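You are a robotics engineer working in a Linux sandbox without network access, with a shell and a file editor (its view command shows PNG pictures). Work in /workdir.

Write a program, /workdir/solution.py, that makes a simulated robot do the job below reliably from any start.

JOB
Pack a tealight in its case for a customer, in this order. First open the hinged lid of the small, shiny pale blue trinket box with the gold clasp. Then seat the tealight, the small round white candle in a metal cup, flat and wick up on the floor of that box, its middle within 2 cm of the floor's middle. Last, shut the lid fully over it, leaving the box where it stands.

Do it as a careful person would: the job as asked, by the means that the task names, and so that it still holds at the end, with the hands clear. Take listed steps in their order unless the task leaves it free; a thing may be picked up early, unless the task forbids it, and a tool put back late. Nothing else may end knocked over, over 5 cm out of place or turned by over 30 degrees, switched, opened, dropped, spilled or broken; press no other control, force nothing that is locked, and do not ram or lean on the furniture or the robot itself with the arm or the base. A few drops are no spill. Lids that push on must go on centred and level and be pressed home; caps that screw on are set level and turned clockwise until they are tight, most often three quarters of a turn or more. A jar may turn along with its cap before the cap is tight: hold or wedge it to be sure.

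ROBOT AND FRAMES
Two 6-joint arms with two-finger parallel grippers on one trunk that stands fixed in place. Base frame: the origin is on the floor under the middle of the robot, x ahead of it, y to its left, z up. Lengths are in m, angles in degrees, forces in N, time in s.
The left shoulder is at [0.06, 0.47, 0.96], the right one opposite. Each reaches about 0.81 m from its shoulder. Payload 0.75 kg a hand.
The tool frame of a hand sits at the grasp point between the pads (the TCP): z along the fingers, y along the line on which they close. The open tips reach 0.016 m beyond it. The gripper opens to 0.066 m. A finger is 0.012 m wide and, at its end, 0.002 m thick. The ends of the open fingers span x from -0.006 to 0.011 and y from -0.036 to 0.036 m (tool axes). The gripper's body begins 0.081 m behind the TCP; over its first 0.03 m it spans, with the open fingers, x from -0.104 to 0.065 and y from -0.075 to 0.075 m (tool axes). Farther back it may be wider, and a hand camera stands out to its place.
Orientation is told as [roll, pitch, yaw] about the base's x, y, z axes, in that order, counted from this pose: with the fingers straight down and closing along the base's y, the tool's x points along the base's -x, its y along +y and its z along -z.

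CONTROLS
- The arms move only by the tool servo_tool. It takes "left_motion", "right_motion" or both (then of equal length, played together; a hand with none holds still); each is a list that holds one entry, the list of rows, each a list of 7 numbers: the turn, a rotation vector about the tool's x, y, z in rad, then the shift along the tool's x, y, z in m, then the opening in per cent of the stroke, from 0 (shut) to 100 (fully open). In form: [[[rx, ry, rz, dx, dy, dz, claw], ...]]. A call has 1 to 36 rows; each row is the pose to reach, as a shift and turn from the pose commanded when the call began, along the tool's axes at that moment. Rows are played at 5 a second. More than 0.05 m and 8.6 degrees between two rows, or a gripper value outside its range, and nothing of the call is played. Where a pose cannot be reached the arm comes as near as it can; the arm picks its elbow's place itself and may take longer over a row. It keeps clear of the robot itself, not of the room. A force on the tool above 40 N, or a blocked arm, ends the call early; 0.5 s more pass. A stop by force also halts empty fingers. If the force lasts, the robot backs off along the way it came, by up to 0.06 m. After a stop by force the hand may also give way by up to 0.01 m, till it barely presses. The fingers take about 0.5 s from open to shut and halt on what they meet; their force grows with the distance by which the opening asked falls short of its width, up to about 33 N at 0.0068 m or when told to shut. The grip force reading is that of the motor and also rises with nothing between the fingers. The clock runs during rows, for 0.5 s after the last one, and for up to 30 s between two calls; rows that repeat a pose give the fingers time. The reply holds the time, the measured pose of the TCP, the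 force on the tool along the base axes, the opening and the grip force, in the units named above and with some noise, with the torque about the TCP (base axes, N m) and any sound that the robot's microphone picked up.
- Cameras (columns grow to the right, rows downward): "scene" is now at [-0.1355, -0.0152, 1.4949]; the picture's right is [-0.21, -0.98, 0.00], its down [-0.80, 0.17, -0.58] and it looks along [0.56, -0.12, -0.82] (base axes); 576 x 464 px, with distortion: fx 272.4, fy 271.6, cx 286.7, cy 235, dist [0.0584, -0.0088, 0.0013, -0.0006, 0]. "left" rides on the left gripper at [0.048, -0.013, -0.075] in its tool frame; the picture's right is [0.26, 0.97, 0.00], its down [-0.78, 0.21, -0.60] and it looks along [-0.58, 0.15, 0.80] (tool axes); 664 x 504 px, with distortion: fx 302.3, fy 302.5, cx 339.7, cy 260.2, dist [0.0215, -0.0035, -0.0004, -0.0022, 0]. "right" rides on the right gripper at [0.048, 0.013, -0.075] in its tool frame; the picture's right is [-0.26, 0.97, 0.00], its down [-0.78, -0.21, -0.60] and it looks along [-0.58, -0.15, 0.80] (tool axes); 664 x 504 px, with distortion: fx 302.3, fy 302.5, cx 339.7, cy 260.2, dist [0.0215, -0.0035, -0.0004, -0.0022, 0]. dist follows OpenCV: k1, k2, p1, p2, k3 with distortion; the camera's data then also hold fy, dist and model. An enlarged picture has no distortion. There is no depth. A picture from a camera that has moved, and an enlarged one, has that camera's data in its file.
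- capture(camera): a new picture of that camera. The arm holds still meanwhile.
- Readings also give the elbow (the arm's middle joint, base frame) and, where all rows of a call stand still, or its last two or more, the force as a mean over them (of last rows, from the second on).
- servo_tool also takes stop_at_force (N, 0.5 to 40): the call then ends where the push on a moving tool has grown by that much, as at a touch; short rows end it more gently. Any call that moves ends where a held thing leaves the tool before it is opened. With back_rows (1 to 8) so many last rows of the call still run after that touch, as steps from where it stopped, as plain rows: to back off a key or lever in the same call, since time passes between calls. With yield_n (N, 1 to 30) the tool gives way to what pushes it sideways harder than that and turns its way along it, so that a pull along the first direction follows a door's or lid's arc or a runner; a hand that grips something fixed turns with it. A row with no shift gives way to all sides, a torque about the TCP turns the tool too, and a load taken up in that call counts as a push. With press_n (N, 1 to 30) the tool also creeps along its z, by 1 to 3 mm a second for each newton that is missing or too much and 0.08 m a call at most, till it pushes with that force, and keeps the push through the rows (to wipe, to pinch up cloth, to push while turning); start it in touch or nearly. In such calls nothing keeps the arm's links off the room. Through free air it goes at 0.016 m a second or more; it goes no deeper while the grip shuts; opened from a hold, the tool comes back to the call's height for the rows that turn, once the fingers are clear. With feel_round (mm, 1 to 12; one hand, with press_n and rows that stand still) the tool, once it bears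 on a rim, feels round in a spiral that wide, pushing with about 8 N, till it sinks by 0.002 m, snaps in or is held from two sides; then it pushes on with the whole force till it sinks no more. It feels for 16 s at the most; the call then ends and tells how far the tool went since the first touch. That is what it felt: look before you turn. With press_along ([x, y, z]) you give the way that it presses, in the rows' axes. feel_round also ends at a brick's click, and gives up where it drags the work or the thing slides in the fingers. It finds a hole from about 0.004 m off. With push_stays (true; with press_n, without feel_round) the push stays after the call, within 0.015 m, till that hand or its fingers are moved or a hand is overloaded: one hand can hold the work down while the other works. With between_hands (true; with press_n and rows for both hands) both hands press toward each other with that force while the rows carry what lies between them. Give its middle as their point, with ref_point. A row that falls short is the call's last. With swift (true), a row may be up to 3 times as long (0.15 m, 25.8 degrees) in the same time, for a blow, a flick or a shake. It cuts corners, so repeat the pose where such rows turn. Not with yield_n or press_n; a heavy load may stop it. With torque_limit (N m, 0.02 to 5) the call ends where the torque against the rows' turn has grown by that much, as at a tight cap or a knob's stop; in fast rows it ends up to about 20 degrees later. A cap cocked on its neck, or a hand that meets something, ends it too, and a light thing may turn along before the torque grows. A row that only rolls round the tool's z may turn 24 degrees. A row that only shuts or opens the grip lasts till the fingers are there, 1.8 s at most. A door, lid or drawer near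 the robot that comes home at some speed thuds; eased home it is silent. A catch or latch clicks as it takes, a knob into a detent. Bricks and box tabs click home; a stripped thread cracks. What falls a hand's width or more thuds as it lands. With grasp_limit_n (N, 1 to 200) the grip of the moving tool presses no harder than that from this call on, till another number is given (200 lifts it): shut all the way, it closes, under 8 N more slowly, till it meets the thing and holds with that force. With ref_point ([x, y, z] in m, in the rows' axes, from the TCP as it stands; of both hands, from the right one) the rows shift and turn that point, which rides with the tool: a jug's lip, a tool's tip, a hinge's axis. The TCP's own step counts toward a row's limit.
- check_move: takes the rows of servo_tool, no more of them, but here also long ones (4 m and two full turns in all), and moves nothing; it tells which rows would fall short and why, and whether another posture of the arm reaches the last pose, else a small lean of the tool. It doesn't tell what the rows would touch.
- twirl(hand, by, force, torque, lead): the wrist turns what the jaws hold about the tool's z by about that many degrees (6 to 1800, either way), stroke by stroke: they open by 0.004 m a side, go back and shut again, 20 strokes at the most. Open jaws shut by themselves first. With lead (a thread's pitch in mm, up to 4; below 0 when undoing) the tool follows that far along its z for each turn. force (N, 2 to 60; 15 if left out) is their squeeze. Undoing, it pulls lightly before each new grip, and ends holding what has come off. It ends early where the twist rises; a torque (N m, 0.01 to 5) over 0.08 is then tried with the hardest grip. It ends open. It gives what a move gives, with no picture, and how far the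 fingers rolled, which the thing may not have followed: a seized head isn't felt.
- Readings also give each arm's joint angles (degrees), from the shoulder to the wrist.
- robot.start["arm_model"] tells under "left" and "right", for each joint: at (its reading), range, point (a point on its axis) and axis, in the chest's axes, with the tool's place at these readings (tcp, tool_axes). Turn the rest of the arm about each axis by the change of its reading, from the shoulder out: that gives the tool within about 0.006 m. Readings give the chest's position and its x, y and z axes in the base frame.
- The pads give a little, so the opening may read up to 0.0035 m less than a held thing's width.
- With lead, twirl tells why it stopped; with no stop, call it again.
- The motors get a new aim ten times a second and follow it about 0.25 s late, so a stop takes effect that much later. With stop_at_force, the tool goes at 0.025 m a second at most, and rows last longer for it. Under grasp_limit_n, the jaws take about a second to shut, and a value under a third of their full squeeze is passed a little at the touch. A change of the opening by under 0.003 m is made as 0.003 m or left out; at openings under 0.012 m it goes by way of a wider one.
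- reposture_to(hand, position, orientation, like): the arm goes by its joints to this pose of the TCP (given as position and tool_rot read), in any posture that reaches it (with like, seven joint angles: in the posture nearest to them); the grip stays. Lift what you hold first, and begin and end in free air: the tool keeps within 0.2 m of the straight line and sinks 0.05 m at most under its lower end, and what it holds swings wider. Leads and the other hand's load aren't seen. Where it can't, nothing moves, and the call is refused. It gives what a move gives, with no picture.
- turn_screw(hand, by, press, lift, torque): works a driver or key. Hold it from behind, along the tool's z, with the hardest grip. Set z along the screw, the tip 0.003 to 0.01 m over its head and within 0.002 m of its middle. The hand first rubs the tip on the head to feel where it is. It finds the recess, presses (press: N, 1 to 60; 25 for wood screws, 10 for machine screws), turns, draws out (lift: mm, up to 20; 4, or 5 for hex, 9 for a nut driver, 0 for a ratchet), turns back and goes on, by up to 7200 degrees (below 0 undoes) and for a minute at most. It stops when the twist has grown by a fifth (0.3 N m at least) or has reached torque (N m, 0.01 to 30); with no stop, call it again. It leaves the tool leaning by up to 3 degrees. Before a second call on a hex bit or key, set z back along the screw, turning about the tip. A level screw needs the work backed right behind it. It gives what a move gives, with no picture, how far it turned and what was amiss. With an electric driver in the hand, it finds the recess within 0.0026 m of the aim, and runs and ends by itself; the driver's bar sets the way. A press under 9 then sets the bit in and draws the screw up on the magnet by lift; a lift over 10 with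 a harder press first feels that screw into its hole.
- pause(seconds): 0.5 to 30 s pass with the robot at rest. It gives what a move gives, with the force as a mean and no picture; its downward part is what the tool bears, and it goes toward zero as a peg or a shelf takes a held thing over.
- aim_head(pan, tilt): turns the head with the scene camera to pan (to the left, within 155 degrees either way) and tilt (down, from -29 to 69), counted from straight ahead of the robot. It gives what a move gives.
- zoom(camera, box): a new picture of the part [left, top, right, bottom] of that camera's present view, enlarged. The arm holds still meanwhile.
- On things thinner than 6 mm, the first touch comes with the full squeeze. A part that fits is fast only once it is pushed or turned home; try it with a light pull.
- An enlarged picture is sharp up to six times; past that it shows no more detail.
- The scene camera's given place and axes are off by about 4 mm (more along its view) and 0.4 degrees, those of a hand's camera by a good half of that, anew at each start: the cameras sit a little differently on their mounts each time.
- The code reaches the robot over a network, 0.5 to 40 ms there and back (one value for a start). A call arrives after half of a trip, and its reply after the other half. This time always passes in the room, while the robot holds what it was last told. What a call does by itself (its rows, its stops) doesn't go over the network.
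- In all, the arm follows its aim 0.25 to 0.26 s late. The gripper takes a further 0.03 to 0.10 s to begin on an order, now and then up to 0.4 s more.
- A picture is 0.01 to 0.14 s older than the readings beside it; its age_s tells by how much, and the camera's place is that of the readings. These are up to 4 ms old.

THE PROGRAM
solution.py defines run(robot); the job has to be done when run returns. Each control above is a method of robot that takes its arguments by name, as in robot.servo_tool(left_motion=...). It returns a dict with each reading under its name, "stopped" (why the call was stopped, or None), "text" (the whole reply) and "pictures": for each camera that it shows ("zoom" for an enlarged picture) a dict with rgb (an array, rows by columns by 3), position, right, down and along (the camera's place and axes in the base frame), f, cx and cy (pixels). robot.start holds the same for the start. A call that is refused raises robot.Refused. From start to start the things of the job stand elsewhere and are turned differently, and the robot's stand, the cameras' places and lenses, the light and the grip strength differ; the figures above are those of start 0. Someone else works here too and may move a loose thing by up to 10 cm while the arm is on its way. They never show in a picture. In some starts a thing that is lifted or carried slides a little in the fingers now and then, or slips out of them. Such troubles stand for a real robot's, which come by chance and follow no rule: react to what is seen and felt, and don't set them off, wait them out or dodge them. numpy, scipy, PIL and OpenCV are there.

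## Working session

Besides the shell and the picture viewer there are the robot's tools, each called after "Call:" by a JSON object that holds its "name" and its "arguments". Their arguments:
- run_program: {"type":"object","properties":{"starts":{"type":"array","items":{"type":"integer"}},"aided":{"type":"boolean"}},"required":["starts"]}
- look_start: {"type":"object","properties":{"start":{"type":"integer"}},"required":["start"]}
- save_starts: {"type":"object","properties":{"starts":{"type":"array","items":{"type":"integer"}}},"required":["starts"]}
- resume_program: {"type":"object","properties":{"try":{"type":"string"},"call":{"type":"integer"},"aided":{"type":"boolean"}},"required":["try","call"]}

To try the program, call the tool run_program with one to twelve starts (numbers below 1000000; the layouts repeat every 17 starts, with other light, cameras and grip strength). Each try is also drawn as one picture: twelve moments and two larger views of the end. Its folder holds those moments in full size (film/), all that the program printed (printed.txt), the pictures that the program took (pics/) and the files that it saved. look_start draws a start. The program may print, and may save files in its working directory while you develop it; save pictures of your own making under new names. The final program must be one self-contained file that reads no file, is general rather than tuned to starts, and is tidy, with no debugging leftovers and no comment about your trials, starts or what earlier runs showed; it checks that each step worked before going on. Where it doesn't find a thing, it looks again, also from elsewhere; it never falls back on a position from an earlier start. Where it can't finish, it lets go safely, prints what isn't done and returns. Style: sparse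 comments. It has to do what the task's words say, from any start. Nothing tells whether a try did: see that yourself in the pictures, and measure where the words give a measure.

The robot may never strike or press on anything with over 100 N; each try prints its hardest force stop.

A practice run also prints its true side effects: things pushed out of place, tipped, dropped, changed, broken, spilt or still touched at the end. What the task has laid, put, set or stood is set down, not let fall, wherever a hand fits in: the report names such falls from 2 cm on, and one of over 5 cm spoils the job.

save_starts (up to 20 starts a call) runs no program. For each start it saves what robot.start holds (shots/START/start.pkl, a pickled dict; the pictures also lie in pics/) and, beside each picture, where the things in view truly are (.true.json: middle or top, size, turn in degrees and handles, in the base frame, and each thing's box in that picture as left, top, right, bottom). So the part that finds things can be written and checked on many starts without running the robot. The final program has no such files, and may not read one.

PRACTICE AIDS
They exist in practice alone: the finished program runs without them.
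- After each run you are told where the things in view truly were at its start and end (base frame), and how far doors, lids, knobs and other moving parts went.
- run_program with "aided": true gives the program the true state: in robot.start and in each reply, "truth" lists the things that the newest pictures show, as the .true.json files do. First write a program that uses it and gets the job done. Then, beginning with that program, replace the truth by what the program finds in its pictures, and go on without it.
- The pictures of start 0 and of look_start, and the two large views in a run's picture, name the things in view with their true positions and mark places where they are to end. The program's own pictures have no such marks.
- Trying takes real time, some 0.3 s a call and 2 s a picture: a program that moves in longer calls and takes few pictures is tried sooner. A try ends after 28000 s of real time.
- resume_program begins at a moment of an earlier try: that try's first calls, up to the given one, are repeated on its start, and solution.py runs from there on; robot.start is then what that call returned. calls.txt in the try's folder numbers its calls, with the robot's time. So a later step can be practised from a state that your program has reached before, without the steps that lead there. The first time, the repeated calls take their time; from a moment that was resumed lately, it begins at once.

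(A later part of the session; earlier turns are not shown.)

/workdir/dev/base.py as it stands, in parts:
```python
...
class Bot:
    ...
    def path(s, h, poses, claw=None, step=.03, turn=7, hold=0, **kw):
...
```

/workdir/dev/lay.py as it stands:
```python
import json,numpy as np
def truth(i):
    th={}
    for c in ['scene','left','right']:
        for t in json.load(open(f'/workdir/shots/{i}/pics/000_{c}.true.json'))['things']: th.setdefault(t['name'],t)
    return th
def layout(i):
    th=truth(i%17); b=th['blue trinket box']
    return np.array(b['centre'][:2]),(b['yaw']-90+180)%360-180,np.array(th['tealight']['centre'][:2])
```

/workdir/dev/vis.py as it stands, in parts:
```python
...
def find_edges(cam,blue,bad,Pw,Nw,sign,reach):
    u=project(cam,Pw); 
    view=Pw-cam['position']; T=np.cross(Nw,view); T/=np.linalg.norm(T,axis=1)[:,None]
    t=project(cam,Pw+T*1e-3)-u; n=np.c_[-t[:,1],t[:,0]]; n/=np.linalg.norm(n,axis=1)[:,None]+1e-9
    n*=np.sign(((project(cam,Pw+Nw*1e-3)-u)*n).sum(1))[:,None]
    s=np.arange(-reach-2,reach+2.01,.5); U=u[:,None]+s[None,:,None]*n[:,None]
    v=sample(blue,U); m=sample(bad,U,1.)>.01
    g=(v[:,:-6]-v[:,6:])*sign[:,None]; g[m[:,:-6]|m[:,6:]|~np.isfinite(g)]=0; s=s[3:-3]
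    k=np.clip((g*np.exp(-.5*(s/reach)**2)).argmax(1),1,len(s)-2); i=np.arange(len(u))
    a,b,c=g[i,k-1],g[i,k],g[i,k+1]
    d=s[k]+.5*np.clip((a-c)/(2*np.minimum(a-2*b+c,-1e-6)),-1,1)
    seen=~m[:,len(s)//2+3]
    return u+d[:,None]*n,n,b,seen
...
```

```bash
cd /workdir; cat > dev/p1.py <<'E'
"""Open the trinket box, seat the tealight on its floor and shut the lid.

Lengths are in metres and angles in degrees. The box's frame has its origin under
the middle of the box, x toward the clasp and z up.
"""
from collections import namedtuple

import cv2
import numpy as np
from scipy import ndimage
from scipy.spatial.transform import Rotation

COUNTER = 0.92
UP = np.array([0.0, 0.0, 1.0])
FINGERS_DOWN = np.diag([-1.0, 1.0, -1.0])
STROKE = 0.066
PAD = np.array([0.003, 0.0, 0.010])

BOX = np.array([0.0425, 0.060, 0.045])
WALL = 0.0045
FLOOR = 0.005
HINGE = np.array([-0.0445, 0.0, 0.045])
LID_OPEN = 105.0
TAB_WIDTH = 0.024
CANDLE_RADIUS = 0.019
CANDLE_HEIGHT = 0.016

Part = namedtuple("Part", "centre axes half rounding blue")
Fit = namedtuple("Fit", "position axes lid score seen")


class Setback(Exception):
    """A step did not work out and may be tried again."""


def turn(order, *angles):
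    angles = np.stack(np.broadcast_arrays(*angles), -1)
    flat = Rotation.from_euler(order, angles.reshape(-1, len(order)), degrees=True)
    return flat.as_matrix().reshape(angles.shape[:-1] + (3, 3))


def tool_axes(yaw, tilt, roll=0.0):
    return turn("ZYX", yaw, -tilt, roll) @ FINGERS_DOWN


def length(v):
    return np.linalg.norm(v, axis=-1)


def unit(v):
    return v / (length(v)[..., None] + 1e-12)


def ring(count):
    a = np.arange(count) * 2 * np.pi / count
    return np.c_[np.cos(a), np.sin(a), 0 * a]


# ---------------------------------------------------------------- shapes

def box_parts(lid):
    """Body, lid, the lid's gold plate and the clasp, as rounded blocks."""
    swing = turn("Y", -lid)

    def on_lid(centre, half, rounding, blue):
        return Part(HINGE + swing @ (centre - HINGE), swing, np.array(half), rounding, blue)

    return [Part(UP * BOX[2] / 2, np.eye(3), BOX * [1, 1, 0.5], 0.004, True),
            on_lid((0, 0, 0.052), (0.0412, 0.0587, 0.0046), 0.004, True),
            on_lid((0, 0, 0.0464), (0.0428, 0.0607, 0.0012), 0, False),
            on_lid((0.0495, 0, 0.0481), (0.0078, TAB_WIDTH / 2, 0.0025), 0, False)]


def block_distance(points, centre, axes, half):
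    q = np.abs((points - centre) @ axes) - half
    return length(np.maximum(q, 0)) + np.minimum(q.max(-1), 0)


def ray_depths(parts, eye, points):
    """Where the rays from the eye enter each part; 1 is at the points themselves."""
    depths = []
    for part in parts:
        start, ray = (eye - part.centre) @ part.axes, (points - eye) @ part.axes + 1e-12
        half = part.half - 0.3 * part.rounding
        a, b = (-half - start) / ray, (half - start) / ray
        enter, leave = np.minimum(a, b).max(1), np.maximum(a, b).min(1)
        depths.append(np.where((enter < leave) & (enter > 0), enter, np.inf))
    return np.array(depths)


def silhouette(part, eye, spacing=0.003):
    eye, core = (eye - part.centre) @ part.axes, part.half - part.rounding
    points, normals = [np.zeros((0, 3))], [np.zeros((0, 3))]
    for a, i, j in ((0, 1, 2), (1, 2, 0), (2, 0, 1)):
        count = int(2 * (core[a] - 0.001) / spacing)
        for si, sj in ((-1, -1), (-1, 1), (1, -1), (1, 1)):
            if count < 2 or (si * eye[i] > part.half[i]) == (sj * eye[j] > part.half[j]):
                continue
            edge, out = np.zeros((count, 3)), np.zeros(3)
            edge[:, a] = (np.arange(count) - (count - 1) / 2) * spacing
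            edge[:, i], edge[:, j] = si * core[i], sj * core[j]
            out[i], out[j] = eye[j] - edge[0, j], edge[0, i] - eye[i]
            out = unit(out) * np.sign(out[i] * si + out[j] * sj)
            points.append(edge + part.rounding * out)
            normals.append(np.tile(out, (count, 1)))
    return part.centre + np.vstack(points) @ part.axes.T, np.vstack(normals) @ part.axes.T


def box_edges(eye, lid):
    """Visible borders of the blue faces: points, normals away from the blue, part numbers."""
    parts = box_parts(lid)
    outlines = [silhouette(part, eye) for part in parts]
    points, normals = (np.vstack(column) for column in zip(*outlines))
    owner = np.repeat(np.arange(len(parts)), [len(p) for p, _ in outlines])
    own = owner, np.arange(len(owner))
    before, beside = ray_depths(parts, eye, points), ray_depths(parts, eye, points + 0.0012 * normals)
    before[own] = beside[own] = np.inf
    blue = np.array([part.blue for part in parts])
    side = 1.0 * blue[owner] - (blue[beside.argmin(0)] & np.isfinite(beside.min(0)))
    keep = (before.min(0) > 0.99) & (side != 0)
    if lid < 20:
        keep &= (owner > 0) | (points[:, 2] < BOX[2] - 0.006)
    return points[keep], (normals * side[:, None])[keep], owner[keep]


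def finger_corners(gap, side, depths):
    """Corners of a finger's cross-sections at these distances from its tip."""
    d = np.asarray(depths)
    front = np.interp(d, [0, 0.05, 0.062, 0.072], [0.0085, 0.019, 0.031, 0.024])
    back = np.interp(d, [0, 0.065, 0.072], [-0.0017, -0.027, -0.02])
    inner, outer = gap / 2 + np.minimum(0.1 * d, 0.004), gap / 2 + np.minimum(0.002 + 0.4 * d, 0.027)
    return np.stack([np.c_[x, side * y, 0.016 - d]
                     for x, y in ((front, outer), (back, inner), (front, inner), (back, outer))])


def block_frame(low, high, spacing=0.011):
    ticks = [np.linspace(a, b, int(np.ceil((b - a) / spacing)) + 1) for a, b in zip(low, high)]
    grid = np.stack(np.meshgrid(*ticks, indexing="ij"), -1).reshape(-1, 3)
    return grid[(np.isclose(grid, low) | np.isclose(grid, high)).sum(1) >= 2]


HAND_BODY = np.vstack([
    block_frame((-0.035, -0.077, -0.103), (0.022, 0.077, -0.073)),
    block_frame((0.038, -0.022, -0.093), (0.064, 0.022, -0.069), 0.022),
    block_frame((-0.105, -0.024, -0.135), (-0.085, 0.024, -0.092), 0.024),
    block_frame((-0.085, -0.022, -0.135), (-0.040, 0.022, -0.107), 0.015),
    block_frame((-0.040, -0.030, -0.230), (0.030, 0.030, -0.110), 0.030)])


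def hand_points(gap):
    fingers = [finger_corners(gap, side, np.arange(0, 0.09, 0.006)).reshape(-1, 3) for side in (-1, 1)]
    return np.vstack(fingers + [HAND_BODY])


# ---------------------------------------------------------------- pictures

class View:
    """A picture with its camera."""

    def __init__(self, picture):
        self.rgb = np.ascontiguousarray(picture["rgb"])
        self.eye = np.array(picture["position"], float)
        self.axes = np.array([picture[k] for k in ("right", "down", "along")], float).T
        self.focal = np.array([picture["f"], picture.get("fy", picture["f"])])
        self.middle = np.array([picture["cx"], picture["cy"]])
        self.dist = picture.get("dist", np.zeros(5))
        self.size = np.array(self.rgb.shape[1::-1])
        self.hidden = np.zeros(self.rgb.shape[:2], np.float32)
        red, green, blue = np.moveaxis(cv2.GaussianBlur(self.rgb.astype(np.float32), (0, 0), 0.8), 2, 0)
        self.blueness = (blue - red) / (blue + red + 30)
        self.whiteness = np.log(np.minimum(red, blue) + 20)
        self.darkness = -np.log((red + green + blue) / 3 + 20)

    def project(self, points):
        local = (points - self.eye) @ self.axes
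        x, y = np.moveaxis(np.clip(local[..., :2] / np.maximum(local[..., 2:], 1e-3), -3, 3), -1, 0)
        k1, k2, p1, p2, k3 = self.dist
        r2 = np.minimum(x * x + y * y, 3)
        radial = 1 + k1 * r2 + k2 * r2 ** 2 + k3 * r2 ** 3
        bent = np.stack([x * radial + 2 * p1 * x * y + p2 * (r2 + 2 * x * x),
                         y * radial + 2 * p2 * x * y + p1 * (r2 + 2 * y * y)], -1)
        return bent * self.focal + self.middle

    def pixels_per_metre(self, point):
        return self.focal[0] / ((point - self.eye) @ self.axes[:, 2])

    def read(self, image, points, outside=np.nan):
        return pixel_values(image, self.project(points), outside)

    def open_at(self, points):
        return self.read(self.hidden, points, 1.0) < 0.5


def pixel_values(image, pixels, outside=np.nan):
    return ndimage.map_coordinates(image, [pixels[..., 1], pixels[..., 0]], order=1, cval=outside)


def match_edges(view, image, points, normals, reach):
    """The steepest fall of the image within reach of each model edge: pixel, normal, height."""
    at = view.project(points)
    along = view.project(points + 0.001 * unit(np.cross(normals, points - view.eye))) - at
    across = unit(along[:, ::-1] * [-1, 1])
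    across *= np.sign(((view.project(points + 0.001 * normals) - at) * across).sum(1))[:, None]
    steps = np.arange(-reach - 2, reach + 2.1, 0.5)
    line = at[:, None] + steps[:, None] * across[:, None]
    values = np.where(pixel_values(view.hidden, line, 1.0) > 0.01, np.nan, pixel_values(image, line))
    fall, steps = np.nan_to_num(values[:, :-6] - values[:, 6:]), steps[3:-3]
    k = np.clip((fall * np.exp(-0.5 * (steps / reach) ** 2)).argmax(1), 1, len(steps) - 2)
    a, b, c = (fall[np.arange(len(at)), k + i] for i in (-1, 0, 1))
    offset = steps[k] + 0.5 * np.clip((a - c) / (2 * np.minimum(a - 2 * b + c, -1e-6)), -1, 1)
    return at + offset[:, None] * across, across, b


def fit_edges(view, image, edges, position, axes, lid, pivot, doubt, reaches, contrast):
    """Move a model onto the picture's edges.

    edges(eye, lid) gives points, normals, weights and which points ride on the lid.
    doubt is the prior spread of the shift, of the turn about the pivot and of the lid's angle.
    """
    doubt, x = np.asarray(doubt, float), np.zeros(7)

    def pose():
        spin = Rotation.from_rotvec(x[3:6], degrees=True).as_matrix()
        return pivot + x[:3] + spin @ (position - pivot), spin @ axes

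    for reach in reaches:
        p, R = pose()
        angle = lid + x[6]
        points, normals, trust, riding = edges((view.eye - p) @ R, angle)
        if len(points) < 8:
            return Fit(p, R, angle, 0.0, 0.0)
        seen = view.open_at(p + points @ R.T)
        target, across, fall = match_edges(view, image, p + points @ R.T, normals @ R.T, reach)
        weight = trust * np.clip((fall / contrast - 0.25) / 0.75, 0, 1)
        for _ in range(3):
            p, R = pose()
            sweep = np.radians(np.cross(points - HINGE, [0, 1, 0])) * riding[:, None] @ R.T
            world = p + points @ R.T + sweep * (lid + x[6] - angle)
            at = view.project(world)
            miss = ((target - at) * across).sum(1)
            slope = np.stack([((view.project(world + 1e-4 * e) - at) * across).sum(1) / 1e-4
                              for e in np.eye(3)], 1)
            J = np.c_[slope, np.radians(np.cross(world - pivot - x[:3], slope)), (slope * sweep).sum(1)] * doubt
            w = weight / (1 + (4 * miss / reach) ** 2) / (1 + reach / 2) ** 2
            x += doubt * np.linalg.solve(J.T @ (J * w[:, None]) + np.eye(7),
                                         J.T @ (w * miss) - x / (doubt + 1e-12))
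    good = (weight * (np.abs(miss) < reach / 2))[seen].sum()
    return Fit(*pose(), lid + x[6], good / (trust[seen].sum() + 1), trust[seen].sum())


def fit_box(view, position, axes, lid, pivot, doubt, reaches):
    def edges(eye, angle):
        points, normals, owner = box_edges(eye, angle)
        faint = (owner == 0) & (points[:, 2] < BOX[2] - 0.006)
        return points, normals, np.where(faint, 0.2, 1.0), owner > 0

    return fit_edges(view, view.blueness, edges, position, axes, lid, pivot, doubt, reaches, 0.12)


def fit_candle(view, top, axes, doubt, reaches):
    """Fit the round white top of the tealight."""
    out = ring(60)

    def edges(eye, angle):
        return out * (CANDLE_RADIUS - 0.0006), out, np.ones(len(out)), np.zeros(len(out))

    return fit_edges(view, view.whiteness, edges, top, axes, 0, top, doubt, reaches, 0.15)


def plan_grid(middle, half, step):
    ticks = [np.arange(m - h, m + h, step) for m, h in zip(middle, half)]
    return np.stack(np.meshgrid(*ticks, [middle[2]], indexing="ij"), -1)[:, :, 0]


def peaks(score, size, count):
    score = np.nan_to_num(score, nan=-9)
    found = np.argwhere((score == ndimage.maximum_filter(score, size)) & (score > -9))
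    return [tuple(k) for k in found[np.argsort(-score[tuple(found.T)])[:count]]]


def box_guesses(view, middle, half, lid):
    """Poses of the box in an overview, the likeliest first."""
    grid = plan_grid(middle + UP * (0.045 if lid < 20 else 0.06), half, 0.005)
    blue = np.nan_to_num(view.read(view.blueness, grid), nan=-0.2)
    blob = ndimage.gaussian_filter(blue, 5) - 0.7 * ndimage.gaussian_filter(blue, 18)
    fits = []
    for k in peaks(blob, 17, 3):
        for yaw in range(0, 360, 30):
            axes = turn("Z", yaw)
            guess = np.r_[grid[k][:2], middle[2]] + axes[:, 0] * (0 if lid < 20 else 0.015)
            fits.append(fit_box(view, guess, axes, lid, guess, [0.05, 0.05, 0, 0, 0, 40, 0], (18, 14, 10, 6, 4, 3)))
    return sorted(fits, key=lambda fit: -fit.score)


def clasp_contrast(view, position, axes):
    """How much the place of the shut lid's clasp stands out from the places beside it."""
    def colour(y):
        spots = np.array([(x, y + dy, 0.0495) for x in (0.05, 0.052, 0.054, 0.0555) for dy in (-0.005, 0, 0.005)])
        return np.stack([view.read(view.rgb[..., c].astype(float), position + spots @ axes.T, 0) for c in range(3)], 1)

    return min(length(colour(0) - colour(y)).mean() for y in (-0.02, 0.02))


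def candle_guesses(view, middle, half, count=4):
    """Places at the height of middle where a white disc of the tealight's size shows."""
    step = 0.002
    grid = plan_grid(middle, half, step)
    white = ndimage.gaussian_filter(np.nan_to_num(view.read(view.whiteness, grid), nan=4.5), 0.8)
    warm = ndimage.gaussian_filter(np.nan_to_num(view.read(view.blueness, grid), nan=-0.2), 0.8)

    def falls(image):
        def shifted(v):
            return ndimage.shift(image, -np.round(v[:2] / step), order=0, mode="nearest")
        return np.array([shifted(v * 0.013) - shifted(v * 0.023) for v in ring(16)])

    inside = ndimage.uniform_filter(white, 11)
    uneven = np.sqrt(np.maximum(ndimage.uniform_filter(white ** 2, 11) - inside ** 2, 0))
    rim = np.sort(np.minimum(falls(white), 0.4), 0)[2:10].mean(0) + np.clip(falls(warm), 0, 0.1).mean(0)
    score = np.where(view.open_at(grid), rim - uneven, np.nan)
    return [grid[k] for k in peaks(score, 15, count) if score[k] > 0.04]


def wick_contrast(view, top, axes):
    """How much darker the darkest spot near the middle is than the wax around it."""
    spots = plan_grid(np.array([0, 0, 0.001]), (0.005, 0.005), 0.0004).reshape(-1, 3)
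    wax = view.read(view.whiteness, top + ring(24) * 0.011 @ axes.T, 0)
    return np.median(wax) - view.read(view.whiteness, top + spots @ axes.T, 9).min()


def bare_counter(view, around):
    """Pixels of the smooth, evenly coloured top that surrounds this point."""
    logs = np.log(cv2.GaussianBlur(view.rgb.astype(np.float32), (0, 0), 1.4) + 10)
    tint = logs - logs.mean(2, keepdims=True)
    rough = sum(np.hypot(*np.gradient(image, axis=(0, 1))).max(2) for image in (logs, 2 * tint))
    near = np.clip(view.project(around + ring(90) * 0.13).astype(int), 0, view.size - 1)
    usual = np.median(tint[near[:, 1], near[:, 0]], 0)
    plain = ndimage.binary_opening((rough < 0.022) & (length(tint - usual) < 0.13), np.ones((5, 5)))
    labels = ndimage.label(plain)[0]
    votes = np.bincount(labels[near[:, 1], near[:, 0]], minlength=2)
    return ndimage.binary_dilation(labels == votes[1:].argmax() + 1, iterations=2)
E
cat > /tmp/v.py <<'E'
import sys,glob,pickle,time; sys.path.insert(0,'/workdir/dev')
from p1 import *
from lay import *
np.set_printoptions(suppress=True,precision=2,linewidth=200)
out=[]
for run in sorted(glob.glob('/workdir/runs/007*')):
    n=int(run.split('start')[1]); c,cd,t=layout(n)
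    pic=[e for e in pickle.load(open(run+'/log.pkl','rb')) if e[1]=='area'][0][3]['pictures']['zoom']; v=View(pic)
    t0=time.time(); mid=np.array([.47,.05,COUNTER]); half=(.27,.45)
    g=box_guesses(v,mid,half,0); b=g[0]; t1=time.time()
    yaw=np.degrees(np.arctan2(b.axes[1,0],b.axes[0,0]))
    other=[f.score for f in g if length(f.position-b.position)>.03]
    print(n,'box',(b.position[:2]-c)*1e3,round((yaw-cd+180)%360-180,1),round(b.score,2),round(max(other),2),'clasp',np.array([clasp_contrast(v,b.position,b.axes@turn('Z',a)) for a in(0,180)]),round(t1-t0,1),end=' | ')
    for k in candle_guesses(v,mid+UP*CANDLE_HEIGHT,half):
        f=fit_candle(v,k,np.eye(3),[.01,.01,0,0,0,0,0],(5,3,3)); print(np.round((f.position[:2]-t)*1e3),round(f.score,2),round(wick_contrast(v,f.position,f.axes),2),end='; ')
    print()
    m=bare_counter(v,b.position); im=v.rgb[...,::-1].copy(); im[~m]=im[~m]//2+np.array([100,0,0],'u1'); out.append(cv2.resize(im,(450,360),interpolation=cv2.INTER_AREA)[:300])
cv2.imwrite('/tmp/m.png',np.vstack([np.hstack(out[k:k+3]) for k in (0,3,6)]))
E
python3 /tmp/v.py
```

```text
17 box [-1.03  1.37] 179.8 0.95 0.35 clasp [19.15 44.89] 0.7 | [-1.  3.] 0.98 0.24; [-100. -110.] 0.44 0.01; [196.  94.] 0.47 0.0; [324.  13.] 0.46 0.0; 
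18 box [-5.49 -1.11] 1.2 0.58 0.32 clasp [251.33   8.13] 0.7 | [-11.  -9.] 0.98 0.14; [-317. -502.] 0.36 0.03; [ -57. -278.] 0.43 0.0; [124.  87.] 0.45 0.04; 
19 box [-0.54 -1.4 ] 0.7 0.88 0.33 clasp [121.53  10.92] 0.8 | [-3. -0.] 0.98 0.12; [  90. -358.] 0.48 -0.01; [-138. -553.] 0.28 0.0; [-142.  216.] 0.5 0.02; 
20 box [4.26 3.39] 179.5 0.89 0.34 clasp [  5.14 264.93] 0.7 | [-0.  4.] 0.98 0.16; [-74. 387.] 0.37 0.01; [221. -31.] 0.46 0.0; [ -66. -334.] 0.31 0.03; 
21 box [-2.36  0.82] 179.3 0.81 0.33 clasp [35.8  75.25] 0.7 | [-4.  1.] 0.98 0.2; [ 167. -121.] 0.44 0.0; [ 159. -167.] 0.43 0.0; [342. 301.] 0.51 0.25; 
22 box [-3.07  1.02] 0.4 0.83 0.37 clasp [104.64   7.56] 0.7 | [-6.  0.] 0.98 0.2; [  96. -217.] 0.39 0.0; [  68. -254.] 0.38 0.03; [  27. -163.] 0.48 0.01; 
23 box [3.51 0.32] -179.3 0.87 0.36 clasp [ 32.06 103.12] 0.7 | [-1.  0.] 0.98 0.29; [ -25. -352.] 0.39 0.01; [-129. -509.] 0.21 0.08; [226. -19.] 0.44 0.01; 
24 box [6.97 5.63] -179.9 0.94 0.35 clasp [  9.57 107.44] 0.7 | [4. 8.] 0.98 0.19; [-133. -473.] 0.3 0.03; [ 185. -277.] 0.38 0.0; [236.  -1.] 0.43 0.01; 
30 box [5.45 0.15] 179.8 0.8 0.35 clasp [35.59 89.81] 0.7 | [ 4. -1.] 0.98 0.18; [  48. -129.] 0.46 0.0; [ 136. -116.] 0.44 0.0; [-143. -387.] 0.28 0.02; 
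```

View /tmp/m.png

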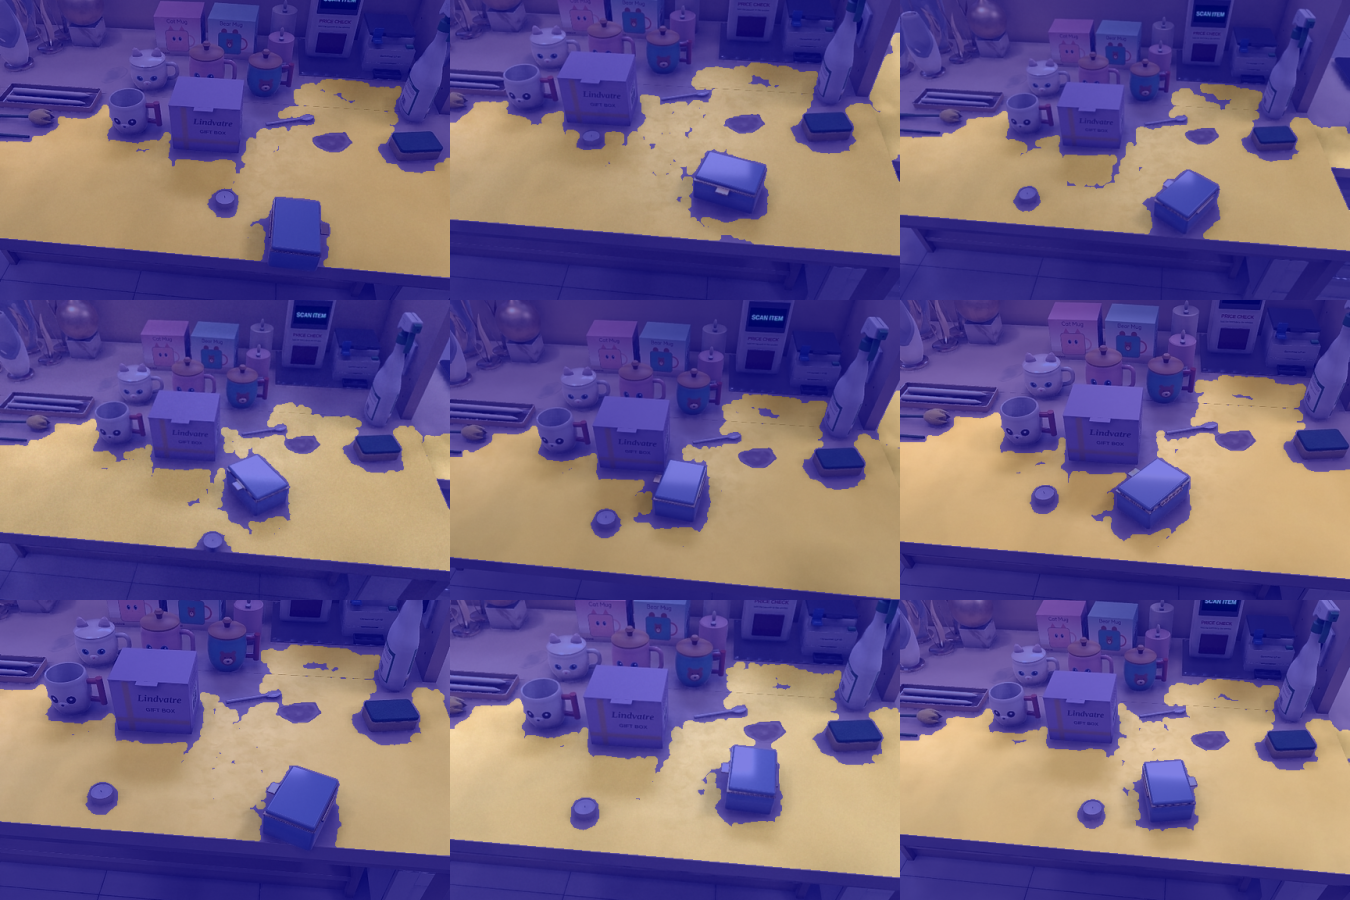

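```bash
cd /workdir; python3 - <<'E'
s=open('dev/p1.py').read()
a=s.index('def bare_counter')
s=s[:a]+'''def bare_counter(view, around):
    """Pixels of the evenly coloured top that surrounds this point, soft shadows included."""
    logs = np.log(cv2.GaussianBlur(view.rgb.astype(np.float32), (0, 0), 1.3) + 10)
    tint = logs - logs.mean(2, keepdims=True)
    crisp = np.abs(logs - cv2.GaussianBlur(logs, (0, 0), 2)).max(2)
    crisp = ndimage.grey_closing(crisp, 3) + np.hypot(*np.gradient(tint, axis=(0, 1))).max(2)
    near = np.clip(view.project(around + ring(90) * 0.13).astype(int), 0, view.size - 1)
    usual = np.median(tint[near[:, 1], near[:, 0]], 0)
    plain = ndimage.binary_opening((crisp < 0.028) & (length(tint - usual) < 0.16), np.ones((5, 5)))
    labels = ndimage.label(plain)[0]
    votes = np.bincount(labels[near[:, 1], near[:, 0]], minlength=2)
    return ndimage.binary_dilation(labels == votes[1:].argmax() + 1, iterations=3)
'''
s=s.replace("[0.05, 0.05, 0, 0, 0, 40, 0], (18","[0.05, 0.05, 0.008, 0, 0, 40, 0], (18")
open('dev/p1.py','w').write(s)
E
python3 /tmp/v.py | cut -c1-70
```

```text
17 box [3.29 0.56] 179.9 0.95 0.38 clasp [18.41 42.24] 0.7 | [-1.  3.]
18 box [ 8.23 -3.73] 0.7 0.73 0.32 clasp [258.06   5.63] 0.8 | [-11.  
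19 box [ 5.86 -1.66] -179.3 0.83 0.34 clasp [ 10.92 121.74] 0.8 | [-3.
20 box [3.83 3.4 ] 179.5 0.89 0.36 clasp [  5.14 264.79] 0.8 | [-0.  4
21 box [-0.96  0.94] 179.3 0.81 0.33 clasp [35.68 77.  ] 0.8 | [-4.  1
22 box [3.19 1.48] 0.5 0.85 0.39 clasp [116.69   6.84] 0.8 | [-6.  0.]
23 box [ 9.99 -0.55] -179.3 0.89 0.44 clasp [ 26.55 115.33] 0.9 | [-1.
24 box [8.06 5.44] -179.9 0.95 0.36 clasp [  9.62 109.84] 0.8 | [4. 8.
30 box [10.32 -0.26] 179.7 0.82 0.34 clasp [34.02 96.91] 0.9 | [ 4. -1
```

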